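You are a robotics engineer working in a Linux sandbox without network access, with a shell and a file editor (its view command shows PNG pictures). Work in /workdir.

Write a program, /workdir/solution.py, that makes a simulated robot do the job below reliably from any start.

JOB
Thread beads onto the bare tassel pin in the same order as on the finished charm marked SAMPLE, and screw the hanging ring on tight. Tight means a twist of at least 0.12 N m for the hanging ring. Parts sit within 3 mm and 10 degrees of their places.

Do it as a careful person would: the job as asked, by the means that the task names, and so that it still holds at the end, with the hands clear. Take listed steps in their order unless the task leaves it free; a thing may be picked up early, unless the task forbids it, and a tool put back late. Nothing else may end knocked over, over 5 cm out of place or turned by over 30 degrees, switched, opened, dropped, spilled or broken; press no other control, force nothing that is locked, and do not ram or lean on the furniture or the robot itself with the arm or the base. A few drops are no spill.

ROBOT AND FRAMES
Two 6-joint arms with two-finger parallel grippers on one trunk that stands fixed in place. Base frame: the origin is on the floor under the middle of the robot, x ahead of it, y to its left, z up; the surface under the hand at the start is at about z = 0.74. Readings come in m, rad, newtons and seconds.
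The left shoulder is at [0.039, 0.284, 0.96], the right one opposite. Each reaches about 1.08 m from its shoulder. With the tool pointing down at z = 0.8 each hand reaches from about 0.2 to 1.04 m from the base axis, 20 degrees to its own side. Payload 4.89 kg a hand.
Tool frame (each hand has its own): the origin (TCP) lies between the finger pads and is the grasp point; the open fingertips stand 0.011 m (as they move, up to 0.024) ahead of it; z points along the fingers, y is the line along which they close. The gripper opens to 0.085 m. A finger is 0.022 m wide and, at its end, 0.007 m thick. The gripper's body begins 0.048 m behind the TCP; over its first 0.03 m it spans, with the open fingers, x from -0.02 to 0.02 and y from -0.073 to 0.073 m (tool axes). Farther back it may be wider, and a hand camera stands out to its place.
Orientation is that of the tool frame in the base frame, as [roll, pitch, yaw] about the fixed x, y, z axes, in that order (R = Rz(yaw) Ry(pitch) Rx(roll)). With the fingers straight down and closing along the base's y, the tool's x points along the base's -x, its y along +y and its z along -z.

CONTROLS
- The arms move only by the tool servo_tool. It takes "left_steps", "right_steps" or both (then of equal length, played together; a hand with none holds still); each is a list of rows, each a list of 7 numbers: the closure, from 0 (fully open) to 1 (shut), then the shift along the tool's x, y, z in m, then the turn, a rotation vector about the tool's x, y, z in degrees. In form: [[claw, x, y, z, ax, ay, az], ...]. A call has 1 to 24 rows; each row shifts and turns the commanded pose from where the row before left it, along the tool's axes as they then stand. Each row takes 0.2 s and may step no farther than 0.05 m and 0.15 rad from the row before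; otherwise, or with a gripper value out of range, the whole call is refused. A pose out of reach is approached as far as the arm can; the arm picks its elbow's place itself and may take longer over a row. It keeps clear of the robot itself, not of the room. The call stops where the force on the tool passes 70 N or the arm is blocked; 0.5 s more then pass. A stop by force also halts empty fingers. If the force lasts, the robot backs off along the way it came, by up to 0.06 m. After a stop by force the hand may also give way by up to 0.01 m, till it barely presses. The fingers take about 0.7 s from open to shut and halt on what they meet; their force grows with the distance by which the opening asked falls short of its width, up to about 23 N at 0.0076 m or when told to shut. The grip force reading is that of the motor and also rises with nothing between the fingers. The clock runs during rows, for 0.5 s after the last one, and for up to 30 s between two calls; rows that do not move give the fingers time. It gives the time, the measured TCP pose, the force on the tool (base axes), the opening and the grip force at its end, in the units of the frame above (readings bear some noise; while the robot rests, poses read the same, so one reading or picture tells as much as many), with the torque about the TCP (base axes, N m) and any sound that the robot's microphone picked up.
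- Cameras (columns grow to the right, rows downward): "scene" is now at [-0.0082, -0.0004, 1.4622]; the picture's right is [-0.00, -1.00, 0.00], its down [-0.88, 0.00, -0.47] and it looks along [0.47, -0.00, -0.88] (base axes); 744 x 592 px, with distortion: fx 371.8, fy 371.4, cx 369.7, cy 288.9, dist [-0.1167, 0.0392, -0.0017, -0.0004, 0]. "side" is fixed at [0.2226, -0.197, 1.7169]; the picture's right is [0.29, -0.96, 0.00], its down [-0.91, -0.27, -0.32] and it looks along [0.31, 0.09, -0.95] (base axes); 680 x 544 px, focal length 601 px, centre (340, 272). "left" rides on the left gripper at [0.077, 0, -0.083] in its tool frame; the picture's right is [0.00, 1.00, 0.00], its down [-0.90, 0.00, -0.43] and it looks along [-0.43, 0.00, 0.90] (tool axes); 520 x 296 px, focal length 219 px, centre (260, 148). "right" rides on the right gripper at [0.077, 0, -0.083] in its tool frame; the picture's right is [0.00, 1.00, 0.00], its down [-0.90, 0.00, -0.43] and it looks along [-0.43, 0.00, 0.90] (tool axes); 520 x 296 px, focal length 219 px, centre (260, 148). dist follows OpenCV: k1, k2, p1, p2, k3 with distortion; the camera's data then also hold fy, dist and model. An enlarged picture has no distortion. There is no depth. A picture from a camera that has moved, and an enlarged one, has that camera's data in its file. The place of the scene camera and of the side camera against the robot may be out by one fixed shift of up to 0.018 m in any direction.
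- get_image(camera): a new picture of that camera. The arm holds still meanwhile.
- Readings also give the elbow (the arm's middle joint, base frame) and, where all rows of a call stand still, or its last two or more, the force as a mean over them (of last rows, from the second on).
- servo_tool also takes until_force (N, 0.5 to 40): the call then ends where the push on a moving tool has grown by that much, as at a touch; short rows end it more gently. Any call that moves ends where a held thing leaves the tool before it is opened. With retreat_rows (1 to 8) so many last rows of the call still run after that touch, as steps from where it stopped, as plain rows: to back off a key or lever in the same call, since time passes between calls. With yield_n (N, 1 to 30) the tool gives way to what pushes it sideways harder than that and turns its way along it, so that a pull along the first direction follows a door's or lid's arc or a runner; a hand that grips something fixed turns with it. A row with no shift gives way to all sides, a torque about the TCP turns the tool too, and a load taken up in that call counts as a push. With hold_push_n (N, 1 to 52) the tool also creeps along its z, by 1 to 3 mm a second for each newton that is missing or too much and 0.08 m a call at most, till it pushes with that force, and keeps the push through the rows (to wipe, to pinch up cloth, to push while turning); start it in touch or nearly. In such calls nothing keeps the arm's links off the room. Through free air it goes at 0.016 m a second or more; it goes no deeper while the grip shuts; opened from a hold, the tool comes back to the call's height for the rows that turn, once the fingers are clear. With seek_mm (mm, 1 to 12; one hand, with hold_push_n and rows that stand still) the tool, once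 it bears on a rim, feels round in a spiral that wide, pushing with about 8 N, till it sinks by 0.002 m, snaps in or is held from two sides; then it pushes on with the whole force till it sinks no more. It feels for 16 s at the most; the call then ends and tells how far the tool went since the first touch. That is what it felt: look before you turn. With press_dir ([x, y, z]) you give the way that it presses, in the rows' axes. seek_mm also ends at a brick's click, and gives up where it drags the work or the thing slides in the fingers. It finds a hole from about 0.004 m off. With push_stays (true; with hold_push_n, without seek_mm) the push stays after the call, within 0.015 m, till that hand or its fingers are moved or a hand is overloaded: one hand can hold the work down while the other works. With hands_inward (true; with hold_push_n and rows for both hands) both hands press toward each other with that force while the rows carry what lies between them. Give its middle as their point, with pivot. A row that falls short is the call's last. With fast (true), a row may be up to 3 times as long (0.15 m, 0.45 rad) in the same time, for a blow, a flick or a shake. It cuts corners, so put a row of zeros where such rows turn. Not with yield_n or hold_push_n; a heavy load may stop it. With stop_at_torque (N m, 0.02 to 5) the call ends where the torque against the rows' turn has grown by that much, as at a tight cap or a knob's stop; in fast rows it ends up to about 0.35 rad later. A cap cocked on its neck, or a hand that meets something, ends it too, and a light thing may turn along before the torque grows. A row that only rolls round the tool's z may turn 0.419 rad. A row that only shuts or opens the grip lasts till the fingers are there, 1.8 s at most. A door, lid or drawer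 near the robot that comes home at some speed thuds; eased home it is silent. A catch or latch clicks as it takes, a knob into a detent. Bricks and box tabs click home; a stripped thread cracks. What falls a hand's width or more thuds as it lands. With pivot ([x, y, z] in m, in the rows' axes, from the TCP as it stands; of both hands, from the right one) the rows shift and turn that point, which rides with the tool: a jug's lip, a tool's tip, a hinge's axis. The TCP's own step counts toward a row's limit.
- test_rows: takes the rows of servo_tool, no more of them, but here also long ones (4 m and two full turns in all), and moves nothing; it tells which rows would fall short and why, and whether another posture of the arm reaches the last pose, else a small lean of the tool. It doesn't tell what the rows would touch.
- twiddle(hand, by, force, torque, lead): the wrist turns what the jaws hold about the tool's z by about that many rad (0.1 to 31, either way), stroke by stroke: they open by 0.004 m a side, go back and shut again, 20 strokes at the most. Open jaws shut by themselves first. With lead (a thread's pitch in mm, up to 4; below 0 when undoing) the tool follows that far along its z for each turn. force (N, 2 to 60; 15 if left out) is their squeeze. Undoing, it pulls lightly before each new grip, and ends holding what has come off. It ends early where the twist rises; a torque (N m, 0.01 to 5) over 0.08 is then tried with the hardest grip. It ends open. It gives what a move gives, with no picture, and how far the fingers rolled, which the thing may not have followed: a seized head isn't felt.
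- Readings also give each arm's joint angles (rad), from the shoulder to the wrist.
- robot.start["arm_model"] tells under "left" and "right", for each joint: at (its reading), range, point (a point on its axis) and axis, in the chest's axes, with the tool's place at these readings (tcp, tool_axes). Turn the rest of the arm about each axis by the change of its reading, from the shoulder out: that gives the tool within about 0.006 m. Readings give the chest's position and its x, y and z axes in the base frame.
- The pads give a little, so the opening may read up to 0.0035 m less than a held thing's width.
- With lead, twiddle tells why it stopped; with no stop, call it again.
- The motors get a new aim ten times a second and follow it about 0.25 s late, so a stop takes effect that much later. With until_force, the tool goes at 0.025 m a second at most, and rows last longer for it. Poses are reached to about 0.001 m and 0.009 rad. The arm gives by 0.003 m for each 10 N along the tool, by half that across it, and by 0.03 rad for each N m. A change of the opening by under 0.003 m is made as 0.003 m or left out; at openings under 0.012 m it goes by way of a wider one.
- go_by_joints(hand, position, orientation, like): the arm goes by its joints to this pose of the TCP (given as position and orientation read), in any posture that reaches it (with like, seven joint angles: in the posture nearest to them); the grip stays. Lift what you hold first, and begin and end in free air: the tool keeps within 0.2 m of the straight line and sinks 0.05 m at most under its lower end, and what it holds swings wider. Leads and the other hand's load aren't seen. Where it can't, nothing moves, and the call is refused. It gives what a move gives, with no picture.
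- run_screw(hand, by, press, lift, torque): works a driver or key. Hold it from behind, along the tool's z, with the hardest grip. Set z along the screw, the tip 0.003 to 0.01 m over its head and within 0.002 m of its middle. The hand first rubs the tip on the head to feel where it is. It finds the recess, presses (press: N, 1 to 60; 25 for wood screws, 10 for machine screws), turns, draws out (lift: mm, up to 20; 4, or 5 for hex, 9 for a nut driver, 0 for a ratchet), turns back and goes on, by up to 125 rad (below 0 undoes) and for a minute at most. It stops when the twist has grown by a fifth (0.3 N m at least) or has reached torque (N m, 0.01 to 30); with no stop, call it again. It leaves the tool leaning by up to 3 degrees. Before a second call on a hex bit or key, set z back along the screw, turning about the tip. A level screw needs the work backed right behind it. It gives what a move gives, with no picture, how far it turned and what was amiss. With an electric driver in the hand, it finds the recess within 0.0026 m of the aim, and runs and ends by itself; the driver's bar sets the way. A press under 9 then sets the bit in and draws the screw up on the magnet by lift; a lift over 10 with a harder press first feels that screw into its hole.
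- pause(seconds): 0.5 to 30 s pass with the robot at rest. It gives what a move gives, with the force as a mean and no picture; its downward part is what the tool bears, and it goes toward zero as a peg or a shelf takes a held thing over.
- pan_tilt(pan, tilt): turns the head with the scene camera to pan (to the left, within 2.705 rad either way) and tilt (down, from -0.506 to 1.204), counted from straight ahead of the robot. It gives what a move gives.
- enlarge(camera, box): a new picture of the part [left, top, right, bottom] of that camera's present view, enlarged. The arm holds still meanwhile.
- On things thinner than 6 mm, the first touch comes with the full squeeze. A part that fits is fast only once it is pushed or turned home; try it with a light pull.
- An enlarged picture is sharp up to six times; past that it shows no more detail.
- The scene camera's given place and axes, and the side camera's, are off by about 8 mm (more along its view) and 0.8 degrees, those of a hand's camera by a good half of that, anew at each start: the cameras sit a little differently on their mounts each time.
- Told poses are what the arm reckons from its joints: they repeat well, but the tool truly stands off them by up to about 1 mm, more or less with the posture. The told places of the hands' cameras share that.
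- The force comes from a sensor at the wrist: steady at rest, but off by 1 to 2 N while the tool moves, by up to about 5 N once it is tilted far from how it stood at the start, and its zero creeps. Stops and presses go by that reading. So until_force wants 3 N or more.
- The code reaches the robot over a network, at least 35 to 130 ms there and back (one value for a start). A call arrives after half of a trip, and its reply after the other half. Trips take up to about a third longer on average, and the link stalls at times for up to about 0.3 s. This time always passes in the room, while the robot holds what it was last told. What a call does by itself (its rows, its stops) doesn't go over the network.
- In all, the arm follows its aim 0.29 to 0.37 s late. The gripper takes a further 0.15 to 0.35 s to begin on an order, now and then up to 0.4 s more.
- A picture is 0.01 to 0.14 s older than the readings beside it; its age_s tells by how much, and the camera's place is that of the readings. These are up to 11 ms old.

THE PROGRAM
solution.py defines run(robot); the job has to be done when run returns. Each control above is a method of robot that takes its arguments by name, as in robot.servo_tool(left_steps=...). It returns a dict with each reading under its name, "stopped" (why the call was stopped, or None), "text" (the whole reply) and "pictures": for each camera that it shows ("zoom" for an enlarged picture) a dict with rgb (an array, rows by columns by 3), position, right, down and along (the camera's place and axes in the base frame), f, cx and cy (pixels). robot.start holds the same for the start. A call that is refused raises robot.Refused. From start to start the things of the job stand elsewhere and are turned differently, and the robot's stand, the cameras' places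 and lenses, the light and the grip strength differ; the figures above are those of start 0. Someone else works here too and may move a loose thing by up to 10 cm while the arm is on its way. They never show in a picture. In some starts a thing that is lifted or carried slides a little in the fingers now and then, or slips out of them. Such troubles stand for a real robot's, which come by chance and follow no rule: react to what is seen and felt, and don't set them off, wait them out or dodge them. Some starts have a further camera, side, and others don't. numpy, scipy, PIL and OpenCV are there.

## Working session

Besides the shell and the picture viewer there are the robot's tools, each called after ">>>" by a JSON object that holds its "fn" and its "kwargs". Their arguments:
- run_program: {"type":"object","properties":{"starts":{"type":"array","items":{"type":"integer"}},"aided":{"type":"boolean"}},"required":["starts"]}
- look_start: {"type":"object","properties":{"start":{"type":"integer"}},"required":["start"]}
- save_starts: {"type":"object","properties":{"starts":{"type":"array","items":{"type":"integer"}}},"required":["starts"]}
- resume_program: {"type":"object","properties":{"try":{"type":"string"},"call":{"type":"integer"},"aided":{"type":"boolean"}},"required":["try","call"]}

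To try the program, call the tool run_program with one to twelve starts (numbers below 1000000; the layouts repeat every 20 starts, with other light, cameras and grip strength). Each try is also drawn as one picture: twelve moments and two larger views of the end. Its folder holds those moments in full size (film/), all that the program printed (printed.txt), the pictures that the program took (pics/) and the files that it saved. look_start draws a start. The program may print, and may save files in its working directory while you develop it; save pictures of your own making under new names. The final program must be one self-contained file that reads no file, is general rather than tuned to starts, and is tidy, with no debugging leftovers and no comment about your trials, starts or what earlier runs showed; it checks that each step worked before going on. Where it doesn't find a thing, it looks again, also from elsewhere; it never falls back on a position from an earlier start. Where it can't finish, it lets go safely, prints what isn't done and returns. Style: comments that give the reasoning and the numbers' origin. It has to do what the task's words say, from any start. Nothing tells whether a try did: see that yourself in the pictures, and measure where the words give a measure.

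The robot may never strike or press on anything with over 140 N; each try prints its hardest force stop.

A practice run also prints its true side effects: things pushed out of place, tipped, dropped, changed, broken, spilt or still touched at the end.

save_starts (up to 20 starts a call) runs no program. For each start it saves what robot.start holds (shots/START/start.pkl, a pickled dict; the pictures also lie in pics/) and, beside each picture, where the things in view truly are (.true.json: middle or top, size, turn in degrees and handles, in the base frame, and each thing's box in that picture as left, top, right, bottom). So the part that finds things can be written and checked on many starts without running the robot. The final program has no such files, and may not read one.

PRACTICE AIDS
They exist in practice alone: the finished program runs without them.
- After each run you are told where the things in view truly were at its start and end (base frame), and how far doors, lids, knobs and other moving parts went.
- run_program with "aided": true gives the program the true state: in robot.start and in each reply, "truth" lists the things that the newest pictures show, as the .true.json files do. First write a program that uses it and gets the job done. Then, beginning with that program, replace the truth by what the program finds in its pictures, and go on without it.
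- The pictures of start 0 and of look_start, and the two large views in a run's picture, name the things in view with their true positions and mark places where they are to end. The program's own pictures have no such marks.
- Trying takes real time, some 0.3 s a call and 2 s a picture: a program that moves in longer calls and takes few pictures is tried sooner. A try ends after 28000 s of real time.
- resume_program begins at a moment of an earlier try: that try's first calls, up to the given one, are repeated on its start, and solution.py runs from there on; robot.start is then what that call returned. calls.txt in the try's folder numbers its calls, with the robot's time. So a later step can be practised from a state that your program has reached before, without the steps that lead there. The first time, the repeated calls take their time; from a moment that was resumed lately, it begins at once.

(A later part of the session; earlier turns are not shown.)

>>> {"fn": "run_program", "kwargs": {"starts": [160,161,162,163,164,165,166,167,168,169], "aided": true}}

```text
start 160: the program ran to its end; ended at 474 s after 330 calls; force stops 0; side effects: none; picture: runs/033_start160/film.png
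truly, at the start (base frame, m): gold spacer bead middle [0.332, 0.024, 0.744], turned 106.0 degrees; red barrel bead middle [0.232, -0.222, 0.749], turned 159.0 degrees; long amber bead middle [0.344, -0.104, 0.755], turned -123.0 degrees; black disc bead middle [0.294, -0.096, 0.744], turned 155.0 degrees; rose quartz bead middle [0.243, -0.102, 0.75], turned -45.0 degrees; white disc bead middle [0.557, -0.137, 0.744], turned -44.0 degrees; green jade bead middle [0.432, 0.132, 0.747], turned -100.0 degrees; gold spacer bead middle [0.49, -0.181, 0.744], turned -105.0 degrees; hanging ring middle [0.322, -0.162, 0.757], turned 96.0 degrees; finished charm middle [0.498, 0.06, 0.885], turned -90.0 degrees; tassel pin middle [0.438, -0.11, 0.871], turned -90.0 degrees; bead board middle [0.398, -0.305, 0.743], turned -90.0 degrees; purple amethyst bead middle [0.396, -0.366, 0.756], turned 90.0 degrees; blue barrel bead middle [0.334, -0.302, 0.755], turned 90.0 degrees; rubber band tin middle [0.473, 0.29, 0.761], turned -93.0 degrees; paper clip box middle [0.378, 0.29, 0.76], turned -86.0 degrees
truly, at the end (base frame, m): gold spacer bead middle [0.438, -0.11, 0.965], turned 71.0 degrees; red barrel bead middle [0.438, -0.11, 0.87], turned 44.0 degrees; long amber bead middle [0.438, -0.109, 0.894], turned -130.0 degrees; black disc bead middle [0.438, -0.11, 0.913], turned 149.0 degrees; rose quartz bead middle [0.438, -0.11, 0.928], turned -67.0 degrees; white disc bead middle [0.438, -0.11, 0.942], turned -56.0 degrees; green jade bead middle [0.438, -0.11, 0.954], turned -141.0 degrees; gold spacer bead middle [0.438, -0.11, 0.856], turned -130.0 degrees; hanging ring middle [0.438, -0.11, 0.987], turned 11.0 degrees
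The sample, from the bottom: gold spacer, red barrel, long amber, black disc, rose quartz, white disc, green jade, gold spacer
The ring took 4.1 turns, and a twist of 0.25 N m.
Done.
calls 330 pics 101 real 633 sim 474

start 161: the program ran to its end; ended at 514 s after 341 calls; force stops 0; side effects: none; picture: runs/033_start161/film.png
truly, at the start (base frame, m): gold spacer bead middle [0.488, -0.289, 0.744], turned -83.0 degrees; red barrel bead middle [0.502, -0.236, 0.749], turned 68.0 degrees; long amber bead middle [0.592, -0.397, 0.755], turned 22.0 degrees; black disc bead middle [0.601, -0.098, 0.744], turned -92.0 degrees; rose quartz bead middle [0.748, 0.002, 0.75], turned 92.0 degrees; white disc bead middle [0.759, -0.061, 0.744], turned -18.0 degrees; green jade bead middle [0.648, 0.049, 0.747], turned -152.0 degrees; gold spacer bead middle [0.56, -0.085, 0.744], turned 160.0 degrees; hanging ring middle [0.688, -0.396, 0.757], turned -29.0 degrees; finished charm middle [0.748, 0.11, 0.885], turned -90.0 degrees; blue barrel bead middle [0.584, -0.252, 0.755], turned 90.0 degrees; purple amethyst bead middle [0.646, -0.316, 0.756], turned 90.0 degrees; bead board middle [0.648, -0.255, 0.743], turned -90.0 degrees; tassel pin middle [0.688, -0.06, 0.871], turned -90.0 degrees; staple box middle [0.533, 0.34, 0.759], turned -95.0 degrees
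truly, at the end (base frame, m): gold spacer bead middle [0.688, -0.06, 0.856], turned -84.0 degrees; red barrel bead middle [0.688, -0.06, 0.87], turned 67.0 degrees; long amber bead middle [0.688, -0.06, 0.894], turned 116.0 degrees; black disc bead middle [0.688, -0.06, 0.913], turned -98.0 degrees; rose quartz bead middle [0.688, -0.06, 0.928], turned 122.0 degrees; white disc bead middle [0.688, -0.06, 0.942], turned -45.0 degrees; green jade bead middle [0.688, -0.06, 0.954], turned -170.0 degrees; gold spacer bead middle [0.688, -0.06, 0.965], turned 142.0 degrees; hanging ring middle [0.688, -0.06, 0.987], turned -93.0 degrees
The sample, from the bottom: gold spacer, red barrel, long amber, black disc, rose quartz, white disc, green jade, gold spacer
The ring took 4.1 turns, and a twist of 0.21 N m.
Done.
calls 341 pics 103 real 698 sim 514

start 162: the program ran to its end; ended at 506 s after 325 calls; force stops 0; side effects: none; picture: runs/033_start162/film.png
truly, at the start (base frame, m): gold spacer bead middle [0.625, 0.035, 0.744], turned -53.0 degrees; red barrel bead middle [0.436, -0.2, 0.749], turned -178.0 degrees; long amber bead middle [0.766, -0.349, 0.755], turned -77.0 degrees; black disc bead middle [0.485, -0.369, 0.744], turned -38.0 degrees; rose quartz bead middle [0.592, -0.144, 0.756], turned 175.0 degrees; white disc bead middle [0.707, -0.426, 0.744], turned 124.0 degrees; green jade bead middle [0.453, 0.104, 0.747], turned -121.0 degrees; gold spacer bead middle [0.547, -0.02, 0.744], turned -1.0 degrees; hanging ring middle [0.472, -0.087, 0.757], turned 2.0 degrees; finished charm middle [0.698, 0.11, 0.885], turned -90.0 degrees; purple amethyst bead middle [0.625, -0.292, 0.756], turned 87.0 degrees; blue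 barrel bead middle [0.566, -0.226, 0.755], turned 87.0 degrees; bead board middle [0.63, -0.232, 0.743], turned -93.0 degrees; tassel pin middle [0.638, -0.06, 0.871], turned -90.0 degrees; paper clip box middle [0.578, 0.34, 0.76], turned -86.0 degrees; staple box middle [0.483, 0.34, 0.759], turned -95.0 degrees
truly, at the end (base frame, m): gold spacer bead middle [0.638, -0.06, 0.965], turned -70.0 degrees; red barrel bead middle [0.638, -0.06, 0.87], turned 158.0 degrees; long amber bead middle [0.638, -0.059, 0.894], turned -64.0 degrees; black disc bead middle [0.638, -0.059, 0.913], turned -29.0 degrees; rose quartz bead middle [0.638, -0.06, 0.928], turned 149.0 degrees; white disc bead middle [0.638, -0.06, 0.942], turned 160.0 degrees; green jade bead middle [0.638, -0.06, 0.954], turned -147.0 degrees; gold spacer bead middle [0.638, -0.059, 0.856], turned 28.0 degrees; hanging ring middle [0.638, -0.06, 0.987], turned -43.0 degrees
The sample, from the bottom: gold spacer, red barrel, long amber, black disc, rose quartz, white disc, green jade, gold spacer
The ring took 4.1 turns, and a twist of 0.24 N m.
Done.
calls 325 pics 96 real 677 sim 506

start 163: the program ran to its end; ended at 500 s after 372 calls; force stops 0; side effects: none; picture: runs/033_start163/film.png
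truly, at the start (base frame, m): gold spacer bead middle [0.966, -0.012, 0.744], turned -39.0 degrees; red barrel bead middle [0.813, 0.05, 0.749], turned -55.0 degrees; long amber bead middle [0.723, 0.246, 0.755], turned -135.0 degrees; black disc bead middle [1.034, 0.236, 0.75], turned 146.0 degrees; rose quartz bead middle [0.766, 0.146, 0.75], turned 53.0 degrees; white disc bead middle [0.664, 0.356, 0.744], turned -162.0 degrees; green jade bead middle [0.717, 0.31, 0.747], turned 119.0 degrees; gold spacer bead middle [0.654, 0.274, 0.744], turned 55.0 degrees; hanging ring middle [0.871, 0.085, 0.757], turned -14.0 degrees; finished charm middle [0.734, 0.465, 0.885], turned -45.0 degrees; staple box middle [0.419, 0.476, 0.759], turned -50.0 degrees; paper clip box middle [0.486, 0.543, 0.76], turned -41.0 degrees; rubber band tin middle [0.554, 0.61, 0.761], turned -48.0 degrees; mini stapler middle [0.395, 0.635, 0.763], turned -51.0 degrees; blank card box middle [0.327, 0.568, 0.76], turned -42.0 degrees; memo block middle [0.458, 0.706, 0.762], turned -43.0 degrees
truly, at the end (base frame, m): gold spacer bead middle [0.812, 0.302, 0.856], turned 77.0 degrees; red barrel bead middle [0.812, 0.302, 0.87], turned -13.0 degrees; long amber bead middle [0.812, 0.302, 0.894], turned -121.0 degrees; black disc bead middle [0.812, 0.302, 0.913], turned 6.0 degrees; rose quartz bead middle [0.812, 0.303, 0.928], turned 64.0 degrees; white disc bead middle [0.812, 0.303, 0.942], turned -179.0 degrees; green jade bead middle [0.812, 0.303, 0.954], turned 102.0 degrees; gold spacer bead middle [0.812, 0.303, 0.965], turned 38.0 degrees; hanging ring middle [0.812, 0.303, 0.987], turned -31.0 degrees
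The sample, from the bottom: gold spacer, red barrel, long amber, black disc, rose quartz, white disc, green jade, gold spacer
The ring took 4.1 turns, and a twist of 0.21 N m.
Done.
calls 372 pics 129 real 717 sim 500

start 164: the program ran to its end; ended at 511 s after 351 calls; force stops 0; side effects: none; picture: runs/033_start164/film.png
truly, at the start (base frame, m): gold spacer bead middle [0.64, -0.245, 0.75], turned 11.0 degrees; red barrel bead middle [0.525, -0.399, 0.749], turned -15.0 degrees; long amber bead middle [0.625, 0.024, 0.755], turned -156.0 degrees; black disc bead middle [0.698, -0.16, 0.748], turned 92.0 degrees; rose quartz bead middle [0.765, -0.162, 0.75], turned -173.0 degrees; white disc bead middle [0.497, -0.273, 0.748], turned -87.0 degrees; green jade bead middle [0.487, -0.008, 0.747], turned -179.0 degrees; gold spacer bead middle [0.742, -0.039, 0.744], turned -9.0 degrees; hanging ring middle [0.538, 0.113, 0.757], turned 65.0 degrees; finished charm middle [0.748, 0.11, 0.885], turned -90.0 degrees; staple box middle [0.533, 0.34, 0.759], turned -95.0 degrees; paper clip box middle [0.628, 0.34, 0.76], turned -86.0 degrees; purple amethyst bead middle [0.598, -0.317, 0.756], turned 92.0 degrees; rubber band tin middle [0.723, 0.34, 0.761], turned -93.0 degrees; bead board middle [0.598, -0.256, 0.743], turned -88.0 degrees; mini stapler middle [0.628, 0.47, 0.763], turned -96.0 degrees
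truly, at the end (base frame, m): gold spacer bead middle [0.688, -0.06, 0.856], turned 34.0 degrees; red barrel bead middle [0.688, -0.06, 0.87], turned 89.0 degrees; long amber bead middle [0.688, -0.06, 0.894], turned -160.0 degrees; black disc bead middle [0.688, -0.06, 0.913], turned 109.0 degrees; rose quartz bead middle [0.688, -0.06, 0.928], turned -163.0 degrees; white disc bead middle [0.688, -0.06, 0.942], turned 177.0 degrees; green jade bead middle [0.688, -0.06, 0.954], turned 161.0 degrees; gold spacer bead middle [0.688, -0.06, 0.965], turned -23.0 degrees; hanging ring middle [0.688, -0.06, 0.987], turned -1.0 degrees
The sample, from the bottom: gold spacer, red barrel, long amber, black disc, rose quartz, white disc, green jade, gold spacer
The ring took 4.1 turns, and a twist of 0.21 N m.
Done.
calls 351 pics 110 real 687 sim 511

start 165: the program ran to its end; ended at 470 s after 320 calls; force stops 0; side effects: none; picture: runs/033_start165/film.png
truly, at the start (base frame, m): gold spacer bead middle [0.515, -0.056, 0.744], turned -137.0 degrees; red barrel bead middle [0.699, -0.245, 0.749], turned -111.0 degrees; long amber bead middle [0.661, -0.02, 0.755], turned -19.0 degrees; black disc bead middle [0.503, -0.252, 0.75], turned -115.0 degrees; rose quartz bead middle [0.598, -0.248, 0.756], turned 35.0 degrees; white disc bead middle [0.416, -0.072, 0.744], turned -111.0 degrees; green jade bead middle [0.558, 0.156, 0.747], turned -130.0 degrees; gold spacer bead middle [0.521, 0.053, 0.744], turned -41.0 degrees; hanging ring middle [0.552, -0.228, 0.763], turned -51.0 degrees; finished charm middle [0.648, 0.11, 0.885], turned -90.0 degrees; purple amethyst bead middle [0.53, -0.329, 0.756], turned 94.0 degrees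; tassel pin middle [0.588, -0.06, 0.871], turned -90.0 degrees; bead board middle [0.528, -0.268, 0.743], turned -86.0 degrees; blue barrel bead middle [0.464, -0.27, 0.755], turned 94.0 degrees; paper clip box middle [0.528, 0.34, 0.76], turned -86.0 degrees; rubber band tin middle [0.623, 0.34, 0.761], turned -93.0 degrees
truly, at the end (base frame, m): gold spacer bead middle [0.588, -0.06, 0.965], turned -142.0 degrees; red barrel bead middle [0.588, -0.059, 0.87], turned -142.0 degrees; long amber bead middle [0.589, -0.06, 0.894], turned -24.0 degrees; black disc bead middle [0.588, -0.06, 0.913], turned -99.0 degrees; rose quartz bead middle [0.589, -0.06, 0.928], turned 47.0 degrees; white disc bead middle [0.588, -0.06, 0.942], turned -133.0 degrees; green jade bead middle [0.588, -0.06, 0.954], turned 177.0 degrees; gold spacer bead middle [0.589, -0.06, 0.856], turned -39.0 degrees; hanging ring middle [0.588, -0.06, 0.987], turned -76.0 degrees
The sample, from the bottom: gold spacer, red barrel, long amber, black disc, rose quartz, white disc, green jade, gold spacer
The ring took 4.1 turns, and a twist of 0.21 N m.
Done.
calls 320 pics 93 real 628 sim 470

start 166: the program ran to its end; ended at 493 s after 335 calls; force stops 0; side effects: none; picture: runs/033_start166/film.png
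truly, at the start (base frame, m): gold spacer bead middle [0.299, -0.209, 0.744], turned -152.0 degrees; red barrel bead middle [0.621, -0.038, 0.749], turned 161.0 degrees; long amber bead middle [0.527, -0.425, 0.755], turned 88.0 degrees; black disc bead middle [0.585, -0.302, 0.744], turned -118.0 degrees; rose quartz bead middle [0.302, -0.104, 0.75], turned -165.0 degrees; white disc bead middle [0.412, -0.066, 0.744], turned 166.0 degrees; green jade bead middle [0.648, -0.091, 0.747], turned -80.0 degrees; gold spacer bead middle [0.394, 0.008, 0.744], turned 82.0 degrees; hanging ring middle [0.412, -0.386, 0.757], turned 172.0 degrees; finished charm middle [0.548, 0.11, 0.885], turned -90.0 degrees; tassel pin middle [0.488, -0.06, 0.871], turned -90.0 degrees; purple amethyst bead middle [0.446, -0.315, 0.756], turned 90.0 degrees; blue barrel bead middle [0.384, -0.252, 0.755], turned 90.0 degrees; rubber band tin middle [0.523, 0.34, 0.761], turned -93.0 degrees; bead board middle [0.448, -0.255, 0.743], turned -90.0 degrees
truly, at the end (base frame, m): gold spacer bead middle [0.488, -0.06, 0.856], turned -156.0 degrees; red barrel bead middle [0.487, -0.06, 0.87], turned -176.0 degrees; long amber bead middle [0.489, -0.06, 0.894], turned 147.0 degrees; black disc bead middle [0.487, -0.06, 0.913], turned -85.0 degrees; rose quartz bead middle [0.488, -0.06, 0.928], turned -177.0 degrees; white disc bead middle [0.488, -0.06, 0.942], turned 147.0 degrees; green jade bead middle [0.488, -0.06, 0.954], turned -81.0 degrees; gold spacer bead middle [0.488, -0.059, 0.965], turned 50.0 degrees; hanging ring middle [0.488, -0.06, 0.987], turned -172.0 degrees
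The sample, from the bottom: gold spacer, red barrel, long amber, black disc, rose quartz, white disc, green jade, gold spacer
The ring took 4.1 turns, and a twist of 0.22 N m.
Done.
calls 335 pics 106 real 699 sim 493

start 167: the program ran to its end; ended at 460 s after 311 calls; force stops 0; side effects: none; picture: runs/033_start167/film.png
truly, at the start (base frame, m): gold spacer bead middle [0.619, 0.0, 0.744], turned -43.0 degrees; red barrel bead middle [0.678, -0.145, 0.75], turned -174.0 degrees; long amber bead middle [0.806, -0.174, 0.755], turned 20.0 degrees; black disc bead middle [0.652, 0.049, 0.744], turned -10.0 degrees; rose quartz bead middle [0.628, -0.245, 0.756], turned -124.0 degrees; white disc bead middle [0.601, -0.174, 0.75], turned -29.0 degrees; green jade bead middle [0.556, 0.114, 0.747], turned 135.0 degrees; gold spacer bead middle [0.538, 0.008, 0.744], turned -145.0 degrees; hanging ring middle [0.609, -0.093, 0.757], turned 149.0 degrees; finished charm middle [0.748, 0.11, 0.885], turned -90.0 degrees; tassel pin middle [0.688, -0.06, 0.871], turned -90.0 degrees; blue barrel bead middle [0.549, -0.25, 0.755], turned 88.0 degrees; purple amethyst bead middle [0.609, -0.315, 0.756], turned 88.0 degrees; bead board middle [0.613, -0.255, 0.743], turned -92.0 degrees; staple box middle [0.533, 0.34, 0.759], turned -95.0 degrees; paper clip box middle [0.628, 0.34, 0.76], turned -86.0 degrees
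truly, at the end (base frame, m): gold spacer bead middle [0.688, -0.06, 0.965], turned -74.0 degrees; red barrel bead middle [0.688, -0.059, 0.87], turned -8.0 degrees; long amber bead middle [0.688, -0.06, 0.894], turned 10.0 degrees; black disc bead middle [0.688, -0.06, 0.913], turned -12.0 degrees; rose quartz bead middle [0.688, -0.061, 0.928], turned -108.0 degrees; white disc bead middle [0.688, -0.061, 0.942], turned -17.0 degrees; green jade bead middle [0.688, -0.06, 0.954], turned 98.0 degrees; gold spacer bead middle [0.688, -0.059, 0.856], turned -156.0 degrees; hanging ring middle [0.688, -0.06, 0.987], turned 104.0 degrees
The sample, from the bottom: gold spacer, red barrel, long amber, black disc, rose quartz, white disc, green jade, gold spacer
The ring took 4.1 turns, and a twist of 0.22 N m.
Done.
calls 311 pics 87 real 636 sim 460

start 168: the program ran to its end; ended at 665 s after 445 calls; force stops 0; side effects: none; picture: runs/033_start168/film.png
truly, at the start (base frame, m): gold spacer bead middle [0.597, -0.058, 0.744], turned -10.0 degrees; red barrel bead middle [0.649, -0.17, 0.749], turned -48.0 degrees; long amber bead middle [0.456, 0.004, 0.752], turned -91.0 degrees; black disc bead middle [0.524, -0.189, 0.75], turned -35.0 degrees; rose quartz bead middle [0.421, -0.391, 0.75], turned -4.0 degrees; white disc bead middle [0.574, -0.383, 0.744], turned -23.0 degrees; green jade bead middle [0.353, 0.102, 0.747], turned -14.0 degrees; gold spacer bead middle [0.573, -0.01, 0.744], turned 145.0 degrees; hanging ring middle [0.42, 0.038, 0.757], turned 13.0 degrees; finished charm middle [0.548, 0.11, 0.885], turned -90.0 degrees; tassel pin middle [0.488, -0.06, 0.871], turned -90.0 degrees; purple amethyst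 bead middle [0.439, -0.299, 0.756], turned 89.0 degrees; bead board middle [0.443, -0.239, 0.743], turned -91.0 degrees; blue barrel bead middle [0.379, -0.235, 0.755], turned 89.0 degrees; rubber band tin middle [0.523, 0.34, 0.761], turned -93.0 degrees; paper clip box middle [0.428, 0.34, 0.76], turned -86.0 degrees
truly, at the end (base frame, m): gold spacer bead middle [0.488, -0.061, 0.965], turned -13.0 degrees; red barrel bead middle [0.488, -0.06, 0.87], turned -48.0 degrees; long amber bead middle [0.488, -0.06, 0.894], turned 35.0 degrees; black disc bead middle [0.488, -0.06, 0.913], turned -16.0 degrees; rose quartz bead middle [0.488, -0.06, 0.928], turned 31.0 degrees; white disc bead middle [0.488, -0.06, 0.942], turned 27.0 degrees; green jade bead middle [0.488, -0.06, 0.954], turned -52.0 degrees; gold spacer bead middle [0.488, -0.06, 0.856], turned 148.0 degrees; hanging ring middle [0.488, -0.06, 0.987], turned -50.0 degrees
The sample, from the bottom: gold spacer, red barrel, long amber, black disc, rose quartz, white disc, green jade, gold spacer
Trying again: the long amber could not be put over the tip as it was held.
Trying again: the right arm was stopped: stopped in row 6 (right hand): the held thing left the tool; the commanded pose is now the measured one.
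Trying again: the right arm was stopped: stopped in row 15 (right hand): the held thing left the tool; the commanded pose is now the measured one.
Trying again: the long amber could not be put over the tip as it was held.
Trying again: the right arm was stopped: stopped in row 2 (right hand): the held thing left the tool; the commanded pose is now the measured one.
The ring took 4.1 turns, and a twist of 0.20 N m.
Done.
calls 445 pics 121 real 866 sim 665

start 169: the program ran to its end; ended at 481 s after 320 calls; force stops 0; side effects: none; picture: runs/033_start169/film.png
truly, at the start (base frame, m): gold spacer bead middle [0.45, 0.015, 0.744], turned -100.0 degrees; red barrel bead middle [0.704, -0.145, 0.749], turned 101.0 degrees; long amber bead middle [0.519, -0.4, 0.755], turned -173.0 degrees; black disc bead middle [0.688, 0.002, 0.744], turned -2.0 degrees; rose quartz bead middle [0.675, -0.088, 0.75], turned 36.0 degrees; white disc bead middle [0.551, 0.056, 0.744], turned -87.0 degrees; green jade bead middle [0.393, -0.211, 0.747], turned 121.0 degrees; gold spacer bead middle [0.521, -0.019, 0.744], turned 17.0 degrees; hanging ring middle [0.725, -0.322, 0.757], turned 100.0 degrees; finished charm middle [0.648, 0.11, 0.885], turned -90.0 degrees; tassel pin middle [0.588, -0.06, 0.871], turned -90.0 degrees; paper clip box middle [0.528, 0.34, 0.76], turned -86.0 degrees; rubber band tin middle [0.623, 0.34, 0.761], turned -93.0 degrees; purple amethyst bead middle [0.546, -0.315, 0.756], turned 90.0 degrees; blue barrel bead middle [0.484, -0.252, 0.755], turned 90.0 degrees; staple box middle [0.433, 0.34, 0.759], turned -95.0 degrees
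truly, at the end (base frame, m): gold spacer bead middle [0.588, -0.06, 0.856], turned -128.0 degrees; red barrel bead middle [0.588, -0.06, 0.87], turned 110.0 degrees; long amber bead middle [0.588, -0.06, 0.894], turned -76.0 degrees; black disc bead middle [0.588, -0.059, 0.913], turned -24.0 degrees; rose quartz bead middle [0.588, -0.059, 0.928], turned 45.0 degrees; white disc bead middle [0.588, -0.06, 0.942], turned -110.0 degrees; green jade bead middle [0.588, -0.06, 0.954], turned 118.0 degrees; gold spacer bead middle [0.588, -0.06, 0.965], turned -9.0 degrees; hanging ring middle [0.588, -0.06, 0.987], turned 83.0 degrees
The sample, from the bottom: gold spacer, red barrel, long amber, black disc, rose quartz, white disc, green jade, gold spacer
The ring took 4.1 turns, and a twist of 0.21 N m.
Done.
calls 320 pics 95 real 634 sim 481
```

```bash
cd /workdir; grep -n -E "TROUBLE|== grip|set down|NO ROUTE|NOT LINED|NOT SIGHT|STOP|SOUND|entered|held long|UNABLE" runs/033_start168/trace.txt | cut -c1-200 | sed -n 1,90p; ls /tmp/table | wc -l
```

```text
25:[52 t=48] == grip gold spacer right lean 10 way 0.98 open 12.0 [8.0, 0.0, 21.4] [0.5, 0.7, 1.5, -0.2, -0.0, 2.9]
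33:[66 t=70] entered 7.6 F [-0.6  0.1 -0.1]
34:[66 t=70] entered 7.6 F [-0.6  0.1 -0.1]
35:[67 t=74] entered 67.2 F [-0.9  0.2 -0.7]
40:[74 t=81] == grip red barrel right lean 0 way 1.0 open 12.0 [0.0, 0.0, 16.3] [0.2, 0.7, 1.7, 0.0, 0.0, 2.3]
50:[90 t=100] entered 7.1 F [-0.7  0.7  0.2]
51:[90 t=100] entered 7.1 F [-0.7  0.7  0.2]
52:[91 t=103] entered 65.6 F [-0.1  0.1  0.2]
57:[99 t=121] == grip long amber right lean 20 way 0.94 open 12.0 [-0.0, 0.0, 15.3] [0.7, 0.6, 1.8, -0.1, -0.3, 1.8]
60:[104 t=134] held long amber [-0.3, 0.1, 14.9] moved [0.3, 0.3, -0.1] turned [-0.5 -0.8  0.8] 0.69
62:[105 t=136] PIN NOT SIGHTED
63:[105 t=136] PIN NOT SIGHTED
64:[105 t=136] PIN NOT SIGHTED
65:[105 t=136] PIN NOT SIGHTED
66:[105 t=136] TROUBLE in put_on Trouble('the long amber could not be put over the tip as it was held')
68:[111 t=149] STOP stopped in row 15 (right hand): the force on the tool changed by as much as was asked; the commanded pose now 
70:[113 t=152] set down [366.0, -53.3, 812.6]
73:[118 t=156] == grip long amber right lean 20 way 0.94 open 12.0 [-0.0, 0.0, 16.0] [0.7, 0.5, 2.4, 0.3, -0.2, 0.7]
76:[123 t=166] held long amber [0.1, -0.1, 15.9] moved [0.3, -0.0, -0.1] turned [ 0.1  0.2 -0.1] 0.87
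78:[124 t=167] STOP stopped in row 6 (right hand): the held thing left the tool; the commanded pose is now the measured one
79:[124 t=167] TROUBLE in follow Trouble('the right arm was stopped: stopped in row 6 (right hand): the held thing left the tool; the commanded pose is now the measured one')
87:[135 t=178] == grip long amber right lean 20 way 0.94 open 12.0 [0.0, -0.0, 16.0] [0.7, 0.4, 2.4, 0.2, -0.3, 0.9]
90:[140 t=187] held long amber [-1.4, 0.1, 17.1] moved [-1.1, -0.1, 0.4] turned [0.4 0.  0.3] 0.8
92:[143 t=193] STOP stopped in row 15 (right hand): the held thing left the tool; the commanded pose is now the measured one
93:[143 t=193] SOUND heard: thud, thud
94:[143 t=193] TROUBLE in follow Trouble('the right arm was stopped: stopped in row 15 (right hand): the held thing left the tool; the commanded pose is now the measured one')
102:[155 t=214] == grip long amber right lean 10 way 0.98 open 12.0 [0.0, 0.0, 15.3] [0.6, 0.5, 2.1, 0.2, 0.0, -0.0]
105:[160 t=233] held long amber [-0.1, -0.2, 15.1] moved [-0.1, -0.1, 0.0] turned [ 1.3  2.8 -0.2] 0.79
107:[161 t=235] PIN NOT SIGHTED
108:[161 t=235] PIN NOT SIGHTED
109:[161 t=235] PIN NOT SIGHTED
110:[161 t=235] PIN NOT SIGHTED
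111:[161 t=235] TROUBLE in put_on Trouble('the long amber could not be put over the tip as it was held')
113:[164 t=237] STOP stopped in row 2 (right hand): the held thing left the tool; the commanded pose is now the measured one
114:[164 t=237] TROUBLE in follow Trouble('the right arm was stopped: stopped in row 2 (right hand): the held thing left the tool; the commanded pose is now the measured one')
122:[176 t=252] == grip long amber right lean 20 way 0.94 open 12.0 [-0.0, -0.0, 16.0] [0.2, 0.4, 2.4, 0.0, 0.3, -1.5]
125:[181 t=259] held long amber [0.3, -0.2, 16.0] moved [-0.1, 0.5, 0.1] turned [-0.  -0.1  0. ] 0.84
128:[189 t=269] held long amber [0.3, -0.1, 16.0] moved [-0.0, 0.1, 0.0] turned [-0.1  0.5 -0.4] 0.83
130:[190 t=273] entered 7.9 F [ 0.  -0.1  1.4]
131:[190 t=273] entered 7.9 F [ 0.  -0.1  1.4]
132:[191 t=277] entered 96.2 F [ 1.5 -1.   3.1]
137:[199 t=289] == grip black disc right lean 0 way 1.0 open 12.0 [0.0, 0.0, 21.2] [0.2, 0.5, 2.1, 0.0, 0.0, 0.8]
145:[213 t=307] entered 8.5 F [-0.4  0.1  0.4]
146:[213 t=307] entered 8.5 F [-0.4  0.1  0.4]
147:[214 t=310] entered 64.6 F [-0.7  0.4  0.2]
155:[233 t=330] == grip rose quartz right lean 0 way 1.0 open 12.0 [0.0, 0.0, 16.2] [-0.3, 0.2, 2.5, 0.0, 0.0, 0.5]
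163:[246 t=348] entered 7.9 F [-0.2  0.6 -0.1]
164:[246 t=348] entered 7.9 F [-0.2  0.6 -0.1]
165:[247 t=351] entered 57.2 F [-0.5  0.6  0.4]
170:[254 t=359] == grip white disc right lean 0 way 1.0 open 12.0 [0.0, 0.0, 20.8] [-0.2, 0.5, 2.1, 0.0, 0.0, 0.4]
178:[268 t=379] entered 7.0 F [-0.6  0.3  0.3]
179:[268 t=379] entered 7.0 F [-0.6  0.3  0.3]
180:[269 t=381] entered 37.3 F [-0.4  0.4  0.3]
185:[277 t=389] == grip green jade right lean 0 way 1.0 open 12.0 [0.0, 0.0, 18.4] [0.8, 0.6, 1.9, 0.0, 0.0, 0.3]
193:[290 t=407] entered 7.6 F [-0.4  0.3  0.7]
194:[290 t=407] entered 7.6 F [-0.4  0.3  0.7]
195:[291 t=408] entered 28.3 F [-0.4  0.6  0.4]
201:[299 t=416] == grip gold spacer right lean 10 way 0.98 open 12.0 [-8.0, 0.0, 21.4] [0.3, 0.7, 1.7, -0.1, 0.2, 1.1]
203:[303 t=426] STOP stopped in row 3 (right hand): the force on the tool changed by as much as was asked; the commanded pose now l
210:[313 t=438] entered 7.9 F [-0.1 -0.3  0.3]
211:[313 t=438] entered 7.9 F [-0.1 -0.3  0.3]
212:[314 t=439] entered 15.1 F [-0.3 -0.4  0.5]
220:[327 t=449] == grip hanging ring right lean 0 way 1.0 open 12.0 [0.0, 0.0, 19.6] [0.7, 0.6, 1.9, 0.0, 0.0, 0.4]
228:[340 t=473] STOP stopped in row 15 (right hand): the force on the tool changed by as much as was asked; the commanded pose now 
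229:[340 t=473] entered 3.2 F [-0.7 -0.2  0.9]
230:[340 t=473] entered 3.2 F [-0.7 -0.2  0.9]
239:[353 t=504] STOP stopped in row 12 (right hand): the torque grew by the amount asked; the commanded pose is now the measured on
314:[427 t=646] STOP stopped in row 14 (right hand): the torque grew by the amount asked; the commanded pose is now the measured on
4
```

>>> {"fn": "run_program", "kwargs": {"starts": [170,171,172,173,174,175,176,177,178,179], "aided": true}}

```text
start 170: the program ran to its end; ended at 646 s after 387 calls; force stops 0; side effects: none; picture: runs/034_start170/film.png
truly, at the start (base frame, m): gold spacer bead middle [0.509, -0.424, 0.744], turned -58.0 degrees; red barrel bead middle [0.674, -0.252, 0.75], turned 70.0 degrees; long amber bead middle [0.45, -0.108, 0.755], turned 112.0 degrees; black disc bead middle [0.447, 0.064, 0.744], turned 61.0 degrees; rose quartz bead middle [0.74, -0.332, 0.75], turned 27.0 degrees; white disc bead middle [0.399, -0.208, 0.744], turned -38.0 degrees; green jade bead middle [0.577, 0.089, 0.747], turned -42.0 degrees; gold spacer bead middle [0.696, -0.099, 0.744], turned -164.0 degrees; hanging ring middle [0.666, -0.008, 0.757], turned 79.0 degrees; finished charm middle [0.648, 0.11, 0.885], turned -90.0 degrees; tassel pin middle [0.588, -0.06, 0.871], turned -90.0 degrees; purple amethyst bead middle [0.557, -0.323, 0.756], turned 90.0 degrees; blue barrel bead middle [0.495, -0.26, 0.755], turned 90.0 degrees; bead board middle [0.559, -0.263, 0.743], turned -90.0 degrees; paper clip box middle [0.528, 0.34, 0.76], turned -86.0 degrees; rubber band tin middle [0.623, 0.34, 0.761], turned -93.0 degrees
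truly, at the end (base frame, m): gold spacer bead middle [0.588, -0.059, 0.965], turned 13.0 degrees; red barrel bead middle [0.588, -0.06, 0.87], turned -56.0 degrees; long amber bead middle [0.588, -0.06, 0.894], turned 100.0 degrees; black disc bead middle [0.588, -0.06, 0.913], turned 18.0 degrees; rose quartz bead middle [0.589, -0.06, 0.928], turned 34.0 degrees; white disc bead middle [0.588, -0.06, 0.942], turned -37.0 degrees; green jade bead middle [0.588, -0.06, 0.954], turned -82.0 degrees; gold spacer bead middle [0.588, -0.06, 0.856], turned -171.0 degrees; hanging ring middle [0.588, -0.06, 0.987], turned 19.0 degrees
The sample, from the bottom: gold spacer, red barrel, long amber, black disc, rose quartz, white disc, green jade, gold spacer
Trying again: the right arm was stopped: stopped in row 6 (right hand): the held thing left the tool; the commanded pose is now the measured one.
Trying again: the fingers touched something before the green jade.
Trying again: the fingers touched something before the green jade.
The ring took 4.1 turns, and a twist of 0.20 N m.
Done.
calls 387 pics 116 real 963 sim 646

start 171: the program ran to its end; ended at 484 s after 322 calls; force stops 0; side effects: none; picture: runs/034_start171/film.png
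truly, at the start (base frame, m): gold spacer bead middle [0.406, -0.051, 0.744], turned -75.0 degrees; red barrel bead middle [0.566, -0.178, 0.755], turned 161.0 degrees; long amber bead middle [0.507, -0.434, 0.755], turned 113.0 degrees; black disc bead middle [0.646, -0.12, 0.744], turned -40.0 degrees; rose quartz bead middle [0.392, -0.443, 0.75], turned 166.0 degrees; white disc bead middle [0.627, -0.054, 0.744], turned -154.0 degrees; green jade bead middle [0.439, 0.002, 0.747], turned -115.0 degrees; gold spacer bead middle [0.43, 0.165, 0.744], turned 95.0 degrees; hanging ring middle [0.555, -0.244, 0.763], turned 158.0 degrees; finished charm middle [0.598, 0.11, 0.885], turned -90.0 degrees; tassel pin middle [0.538, -0.06, 0.871], turned -90.0 degrees; purple amethyst bead middle [0.496, -0.315, 0.756], turned 90.0 degrees; blue barrel bead middle [0.434, -0.252, 0.755], turned 90.0 degrees; bead board middle [0.498, -0.255, 0.743], turned -90.0 degrees
truly, at the end (base frame, m): gold spacer bead middle [0.538, -0.059, 0.856], turned -98.0 degrees; red barrel bead middle [0.539, -0.06, 0.87], turned 152.0 degrees; long amber bead middle [0.538, -0.06, 0.894], turned 178.0 degrees; black disc bead middle [0.538, -0.06, 0.913], turned -44.0 degrees; rose quartz bead middle [0.538, -0.06, 0.928], turned -73.0 degrees; white disc bead middle [0.538, -0.059, 0.942], turned -135.0 degrees; green jade bead middle [0.538, -0.06, 0.954], turned -138.0 degrees; gold spacer bead middle [0.539, -0.06, 0.965], turned 55.0 degrees; hanging ring middle [0.538, -0.06, 0.987], turned 148.0 degrees
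The sample, from the bottom: gold spacer, red barrel, long amber, black disc, rose quartz, white disc, green jade, gold spacer
The ring took 4.1 turns, and a twist of 0.21 N m.
Done.
calls 322 pics 98 real 769 sim 484

start 172: the program ran to its end; ended at 515 s after 332 calls; force stops 0; side effects: none; picture: runs/034_start172/film.png
truly, at the start (base frame, m): gold spacer bead middle [0.777, 0.187, 0.744], turned 37.0 degrees; red barrel bead middle [0.707, 0.39, 0.749], turned -79.0 degrees; long amber bead middle [0.93, -0.07, 0.755], turned 124.0 degrees; black disc bead middle [0.952, 0.331, 0.744], turned -97.0 degrees; rose quartz bead middle [0.87, 0.388, 0.75], turned 52.0 degrees; white disc bead middle [0.76, 0.131, 0.744], turned -94.0 degrees; green jade bead middle [0.836, 0.221, 0.747], turned 52.0 degrees; gold spacer bead middle [0.588, 0.263, 0.744], turned -142.0 degrees; hanging ring middle [0.609, 0.325, 0.757], turned -25.0 degrees; finished charm middle [0.734, 0.465, 0.885], turned -45.0 degrees; paper clip box middle [0.486, 0.543, 0.76], turned -41.0 degrees; staple box middle [0.419, 0.476, 0.759], turned -50.0 degrees; rubber band tin middle [0.554, 0.61, 0.761], turned -48.0 degrees; mini stapler middle [0.395, 0.635, 0.763], turned -51.0 degrees; blank card box middle [0.327, 0.568, 0.76], turned -42.0 degrees; memo block middle [0.458, 0.706, 0.762], turned -43.0 degrees
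truly, at the end (base frame, m): gold spacer bead middle [0.812, 0.302, 0.856], turned 20.0 degrees; red barrel bead middle [0.811, 0.303, 0.87], turned -97.0 degrees; long amber bead middle [0.812, 0.303, 0.894], turned 36.0 degrees; black disc bead middle [0.812, 0.303, 0.913], turned -54.0 degrees; rose quartz bead middle [0.812, 0.302, 0.928], turned 33.0 degrees; white disc bead middle [0.812, 0.303, 0.942], turned -80.0 degrees; green jade bead middle [0.812, 0.303, 0.954], turned 53.0 degrees; gold spacer bead middle [0.812, 0.303, 0.965], turned -139.0 degrees; hanging ring middle [0.812, 0.303, 0.987], turned -69.0 degrees
The sample, from the bottom: gold spacer, red barrel, long amber, black disc, rose quartz, white disc, green jade, gold spacer
Trying again: the gold spacer was not seen where it had been.
The ring took 4.1 turns, and a twist of 0.21 N m.
Done.
calls 332 pics 102 real 812 sim 515

start 173: the program ran to its end; ended at 526 s after 347 calls; force stops 0; side effects: none; picture: runs/034_start173/film.png
truly, at the start (base frame, m): gold spacer bead middle [0.512, -0.448, 0.744], turned 81.0 degrees; red barrel bead middle [0.323, -0.199, 0.755], turned -78.0 degrees; long amber bead middle [0.507, -0.408, 0.755], turned -91.0 degrees; black disc bead middle [0.383, -0.052, 0.744], turned -16.0 degrees; rose quartz bead middle [0.574, -0.051, 0.75], turned -106.0 degrees; white disc bead middle [0.555, -0.238, 0.744], turned -137.0 degrees; green jade bead middle [0.274, -0.081, 0.747], turned 133.0 degrees; gold spacer bead middle [0.399, 0.118, 0.744], turned 180.0 degrees; hanging ring middle [0.608, -0.142, 0.757], turned 160.0 degrees; finished charm middle [0.548, 0.11, 0.885], turned -90.0 degrees; tassel pin middle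 [0.488, -0.06, 0.871], turned -90.0 degrees; purple amethyst bead middle [0.419, -0.316, 0.756], turned 92.0 degrees; blue barrel bead middle [0.354, -0.255, 0.755], turned 92.0 degrees; bead board middle [0.418, -0.255, 0.743], turned -88.0 degrees
truly, at the end (base frame, m): gold spacer bead middle [0.488, -0.06, 0.965], turned 156.0 degrees; red barrel bead middle [0.489, -0.06, 0.87], turned -128.0 degrees; long amber bead middle [0.488, -0.06, 0.894], turned -21.0 degrees; black disc bead middle [0.488, -0.06, 0.913], turned -30.0 degrees; rose quartz bead middle [0.487, -0.06, 0.928], turned -89.0 degrees; white disc bead middle [0.487, -0.06, 0.942], turned -139.0 degrees; green jade bead middle [0.488, -0.06, 0.954], turned 85.0 degrees; gold spacer bead middle [0.488, -0.06, 0.856], turned 169.0 degrees; hanging ring middle [0.488, -0.06, 0.987], turned 138.0 degrees
The sample, from the bottom: gold spacer, red barrel, long amber, black disc, rose quartz, white disc, green jade, gold spacer
Trying again: the long amber was not seen where it had been.
The ring took 4.1 turns, and a twist of 0.21 N m.
Done.
calls 347 pics 114 real 810 sim 526

start 174: the program ran to its end; ended at 475 s after 313 calls; force stops 0; side effects: none; picture: runs/034_start174/film.png
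truly, at the start (base frame, m): gold spacer bead middle [0.493, -0.171, 0.744], turned -2.0 degrees; red barrel bead middle [0.736, -0.16, 0.749], turned 108.0 degrees; long amber bead middle [0.494, -0.415, 0.755], turned 9.0 degrees; black disc bead middle [0.726, -0.367, 0.75], turned 44.0 degrees; rose quartz bead middle [0.626, -0.245, 0.756], turned 14.0 degrees; white disc bead middle [0.533, -0.109, 0.744], turned 139.0 degrees; green jade bead middle [0.608, 0.106, 0.747], turned -22.0 degrees; gold spacer bead middle [0.589, -0.004, 0.744], turned -42.0 degrees; hanging ring middle [0.597, -0.144, 0.757], turned 44.0 degrees; finished charm middle [0.748, 0.06, 0.885], turned -90.0 degrees; purple amethyst bead middle [0.67, -0.358, 0.756], turned 95.0 degrees; blue barrel bead middle [0.603, -0.301, 0.755], turned 95.0 degrees; tassel pin middle [0.688, -0.11, 0.871], turned -90.0 degrees; bead board middle [0.667, -0.298, 0.743], turned -85.0 degrees; staple box middle [0.533, 0.29, 0.759], turned -95.0 degrees
truly, at the end (base frame, m): gold spacer bead middle [0.688, -0.11, 0.965], turned -12.0 degrees; red barrel bead middle [0.687, -0.11, 0.87], turned 117.0 degrees; long amber bead middle [0.688, -0.109, 0.894], turned 44.0 degrees; black disc bead middle [0.687, -0.11, 0.913], turned 58.0 degrees; rose quartz bead middle [0.688, -0.11, 0.928], turned 23.0 degrees; white disc bead middle [0.688, -0.11, 0.942], turned 131.0 degrees; green jade bead middle [0.688, -0.11, 0.954], turned -47.0 degrees; gold spacer bead middle [0.687, -0.11, 0.856], turned -35.0 degrees; hanging ring middle [0.688, -0.11, 0.987], turned -6.0 degrees
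The sample, from the bottom: gold spacer, red barrel, long amber, black disc, rose quartz, white disc, green jade, gold spacer
The ring took 4.1 turns, and a twist of 0.22 N m.
Done.
calls 313 pics 91 real 756 sim 475

start 175: the program ran to its end; ended at 463 s after 312 calls; force stops 0; side effects: none; picture: runs/034_start175/film.png
truly, at the start (base frame, m): gold spacer bead middle [0.406, -0.252, 0.744], turned -133.0 degrees; red barrel bead middle [0.703, 0.015, 0.749], turned 120.0 degrees; long amber bead middle [0.665, -0.386, 0.755], turned -108.0 degrees; black disc bead middle [0.563, 0.056, 0.744], turned -25.0 degrees; rose quartz bead middle [0.513, -0.079, 0.75], turned -63.0 degrees; white disc bead middle [0.771, -0.226, 0.744], turned -162.0 degrees; green jade bead middle [0.676, -0.042, 0.747], turned 147.0 degrees; gold spacer bead middle [0.501, -0.019, 0.744], turned -62.0 degrees; hanging ring middle [0.418, -0.363, 0.757], turned -112.0 degrees; finished charm middle [0.648, 0.11, 0.885], turned -90.0 degrees; tassel pin middle [0.588, -0.06, 0.871], turned -90.0 degrees; purple amethyst bead middle [0.546, -0.315, 0.756], turned 90.0 degrees; blue barrel bead middle [0.484, -0.252, 0.755], turned 90.0 degrees; bead board middle [0.548, -0.255, 0.743], turned -90.0 degrees
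truly, at the end (base frame, m): gold spacer bead middle [0.588, -0.059, 0.856], turned -117.0 degrees; red barrel bead middle [0.588, -0.059, 0.87], turned 160.0 degrees; long amber bead middle [0.588, -0.06, 0.894], turned -91.0 degrees; black disc bead middle [0.588, -0.059, 0.913], turned -27.0 degrees; rose quartz bead middle [0.589, -0.059, 0.928], turned -73.0 degrees; white disc bead middle [0.589, -0.06, 0.942], turned -145.0 degrees; green jade bead middle [0.588, -0.06, 0.954], turned 163.0 degrees; gold spacer bead middle [0.588, -0.06, 0.965], turned -84.0 degrees; hanging ring middle [0.588, -0.06, 0.987], turned -119.0 degrees
The sample, from the bottom: gold spacer, red barrel, long amber, black disc, rose quartz, white disc, green jade, gold spacer
The ring took 4.1 turns, and a twist of 0.22 N m.
Done.
calls 312 pics 95 real 757 sim 463

start 176: the program ran to its end; ended at 550 s after 358 calls; force stops 0; side effects: none; picture: runs/034_start176/film.png
truly, at the start (base frame, m): gold spacer bead middle [0.466, -0.104, 0.744], turned -93.0 degrees; red barrel bead middle [0.624, -0.136, 0.749], turned -52.0 degrees; long amber bead middle [0.658, -0.058, 0.755], turned -76.0 degrees; black disc bead middle [0.354, -0.175, 0.744], turned -69.0 degrees; rose quartz bead middle [0.384, -0.112, 0.75], turned -149.0 degrees; white disc bead middle [0.629, -0.005, 0.744], turned -116.0 degrees; green jade bead middle [0.466, 0.103, 0.747], turned 91.0 degrees; gold spacer bead middle [0.429, -0.056, 0.744], turned 55.0 degrees; hanging ring middle [0.429, 0.211, 0.757], turned -149.0 degrees; finished charm middle [0.598, 0.11, 0.885], turned -90.0 degrees; tassel pin middle [0.538, -0.06, 0.871], turned -90.0 degrees; bead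 board middle [0.498, -0.255, 0.743], turned -90.0 degrees; purple amethyst bead middle [0.496, -0.316, 0.756], turned 90.0 degrees; blue barrel bead middle [0.434, -0.252, 0.755], turned 90.0 degrees; rubber band tin middle [0.573, 0.34, 0.761], turned -93.0 degrees; paper clip box middle [0.478, 0.34, 0.76], turned -86.0 degrees
truly, at the end (base frame, m): gold spacer bead middle [0.538, -0.06, 0.965], turned -101.0 degrees; red barrel bead middle [0.538, -0.06, 0.87], turned -40.0 degrees; long amber bead middle [0.538, -0.06, 0.894], turned -58.0 degrees; black disc bead middle [0.538, -0.06, 0.913], turned -78.0 degrees; rose quartz bead middle [0.538, -0.06, 0.928], turned -150.0 degrees; white disc bead middle [0.538, -0.06, 0.942], turned -129.0 degrees; green jade bead middle [0.538, -0.06, 0.954], turned 67.0 degrees; gold spacer bead middle [0.538, -0.06, 0.856], turned 51.0 degrees; hanging ring middle [0.538, -0.06, 0.987], turned 103.0 degrees
The sample, from the bottom: gold spacer, red barrel, long amber, black disc, rose quartz, white disc, green jade, gold spacer
Trying again: the red barrel was not seen where it had been.
The ring took 4.1 turns, and a twist of 0.22 N m.
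Done.
calls 358 pics 114 real 849 sim 550

start 177: the program ran to its end; ended at 513 s after 316 calls; force stops 0; side effects: none; picture: runs/034_start177/film.png
truly, at the start (base frame, m): gold spacer bead middle [0.545, 0.002, 0.744], turned 8.0 degrees; red barrel bead middle [0.462, -0.435, 0.749], turned -115.0 degrees; long amber bead middle [0.563, -0.468, 0.755], turned 71.0 degrees; black disc bead middle [0.588, -0.007, 0.744], turned -154.0 degrees; rose quartz bead middle [0.795, -0.216, 0.75], turned -41.0 degrees; white disc bead middle [0.528, -0.152, 0.744], turned 35.0 degrees; green jade bead middle [0.5, 0.026, 0.747], turned -87.0 degrees; gold spacer bead middle [0.497, -0.102, 0.744], turned -59.0 degrees; hanging ring middle [0.714, -0.079, 0.757], turned 155.0 degrees; finished charm middle [0.698, 0.06, 0.885], turned -90.0 degrees; paper clip box middle [0.578, 0.29, 0.76], turned -86.0 degrees; staple box middle [0.483, 0.29, 0.759], turned -95.0 degrees; blue barrel bead middle [0.534, -0.302, 0.755], turned 90.0 degrees; tassel pin middle [0.638, -0.11, 0.871], turned -90.0 degrees; rubber band tin middle [0.673, 0.29, 0.761], turned -93.0 degrees; purple amethyst bead middle [0.596, -0.366, 0.756], turned 90.0 degrees
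truly, at the end (base frame, m): gold spacer bead middle [0.638, -0.11, 0.965], turned -33.0 degrees; red barrel bead middle [0.638, -0.11, 0.87], turned -79.0 degrees; long amber bead middle [0.638, -0.11, 0.894], turned 173.0 degrees; black disc bead middle [0.638, -0.11, 0.913], turned -177.0 degrees; rose quartz bead middle [0.638, -0.11, 0.928], turned -45.0 degrees; white disc bead middle [0.638, -0.11, 0.942], turned 18.0 degrees; green jade bead middle [0.638, -0.11, 0.954], turned -127.0 degrees; gold spacer bead middle [0.638, -0.11, 0.856], turned -84.0 degrees; hanging ring middle [0.638, -0.11, 0.987], turned 134.0 degrees
The sample, from the bottom: gold spacer, red barrel, long amber, black disc, rose quartz, white disc, green jade, gold spacer
The ring took 4.1 turns, and a twist of 0.22 N m.
Done.
calls 316 pics 95 real 795 sim 513

start 178: the program ran to its end; ended at 514 s after 335 calls; force stops 0; side effects: none; picture: runs/034_start178/film.png
truly, at the start (base frame, m): gold spacer bead middle [0.452, 0.041, 0.744], turned 16.0 degrees; red barrel bead middle [0.46, -0.467, 0.749], turned -157.0 degrees; long amber bead middle [0.573, -0.242, 0.752], turned 96.0 degrees; black disc bead middle [0.35, 0.005, 0.744], turned 41.0 degrees; rose quartz bead middle [0.572, -0.107, 0.75], turned 55.0 degrees; white disc bead middle [0.695, -0.341, 0.744], turned -98.0 degrees; green jade bead middle [0.324, -0.202, 0.747], turned 127.0 degrees; gold spacer bead middle [0.352, -0.09, 0.744], turned 134.0 degrees; hanging ring middle [0.4, -0.067, 0.757], turned -11.0 degrees; finished charm middle [0.548, 0.06, 0.885], turned -90.0 degrees; purple amethyst bead middle [0.446, -0.365, 0.756], turned 90.0 degrees; tassel pin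 middle [0.488, -0.11, 0.871], turned -90.0 degrees; bead board middle [0.448, -0.305, 0.743], turned -90.0 degrees; blue barrel bead middle [0.384, -0.302, 0.755], turned 90.0 degrees; rubber band tin middle [0.523, 0.29, 0.761], turned -93.0 degrees; paper clip box middle [0.428, 0.29, 0.76], turned -86.0 degrees
truly, at the end (base frame, m): gold spacer bead middle [0.489, -0.109, 0.965], turned -17.0 degrees; red barrel bead middle [0.488, -0.11, 0.87], turned -116.0 degrees; long amber bead middle [0.488, -0.109, 0.894], turned -26.0 degrees; black disc bead middle [0.488, -0.11, 0.913], turned 11.0 degrees; rose quartz bead middle [0.488, -0.11, 0.928], turned 64.0 degrees; white disc bead middle [0.489, -0.109, 0.942], turned -80.0 degrees; green jade bead middle [0.489, -0.109, 0.954], turned 67.0 degrees; gold spacer bead middle [0.489, -0.11, 0.856], turned 92.0 degrees; hanging ring middle [0.488, -0.11, 0.987], turned -78.0 degrees
The sample, from the bottom: gold spacer, red barrel, long amber, black disc, rose quartz, white disc, green jade, gold spacer
The ring took 4.1 turns, and a twist of 0.22 N m.
Done.
calls 335 pics 103 real 807 sim 514

start 179: the program ran to its end; ended at 525 s after 345 calls; force stops 0; side effects: none; picture: runs/034_start179/film.png
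truly, at the start (base frame, m): gold spacer bead middle [0.678, -0.405, 0.744], turned -98.0 degrees; red barrel bead middle [0.836, -0.197, 0.749], turned -175.0 degrees; long amber bead middle [0.559, 0.086, 0.755], turned 148.0 degrees; black disc bead middle [0.668, 0.038, 0.744], turned 101.0 degrees; rose quartz bead middle [0.631, -0.109, 0.75], turned 123.0 degrees; white disc bead middle [0.554, -0.299, 0.75], turned 18.0 degrees; green jade bead middle [0.796, -0.062, 0.747], turned -4.0 degrees; gold spacer bead middle [0.578, -0.053, 0.744], turned -68.0 degrees; hanging ring middle [0.625, 0.02, 0.757], turned -36.0 degrees; finished charm middle [0.748, 0.11, 0.885], turned -90.0 degrees; blue barrel bead middle [0.575, -0.254, 0.755], turned 88.0 degrees; purple amethyst bead middle [0.635, -0.319, 0.756], turned 88.0 degrees; tassel pin middle [0.688, -0.06, 0.871], turned -90.0 degrees; bead board middle [0.639, -0.259, 0.743], turned -92.0 degrees; staple box middle [0.533, 0.34, 0.759], turned -95.0 degrees; paper clip box middle [0.628, 0.34, 0.76], turned -86.0 degrees
truly, at the end (base frame, m): gold spacer bead middle [0.688, -0.059, 0.965], turned -53.0 degrees; red barrel bead middle [0.689, -0.06, 0.87], turned -163.0 degrees; long amber bead middle [0.688, -0.06, 0.894], turned 128.0 degrees; black disc bead middle [0.688, -0.06, 0.913], turned 80.0 degrees; rose quartz bead middle [0.688, -0.06, 0.928], turned 114.0 degrees; white disc bead middle [0.688, -0.059, 0.942], turned 12.0 degrees; green jade bead middle [0.688, -0.059, 0.954], turned 23.0 degrees; gold spacer bead middle [0.688, -0.06, 0.856], turned -94.0 degrees; hanging ring middle [0.688, -0.06, 0.987], turned -97.0 degrees
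The sample, from the bottom: gold spacer, red barrel, long amber, black disc, rose quartz, white disc, green jade, gold spacer
Trying again: the fingers got no proper hold of the red barrel.
Trying again: the red barrel was not seen where it had been.
The ring took 4.2 turns, and a twist of 0.24 N m.
Done.
calls 345 pics 109 real 851 sim 526
```

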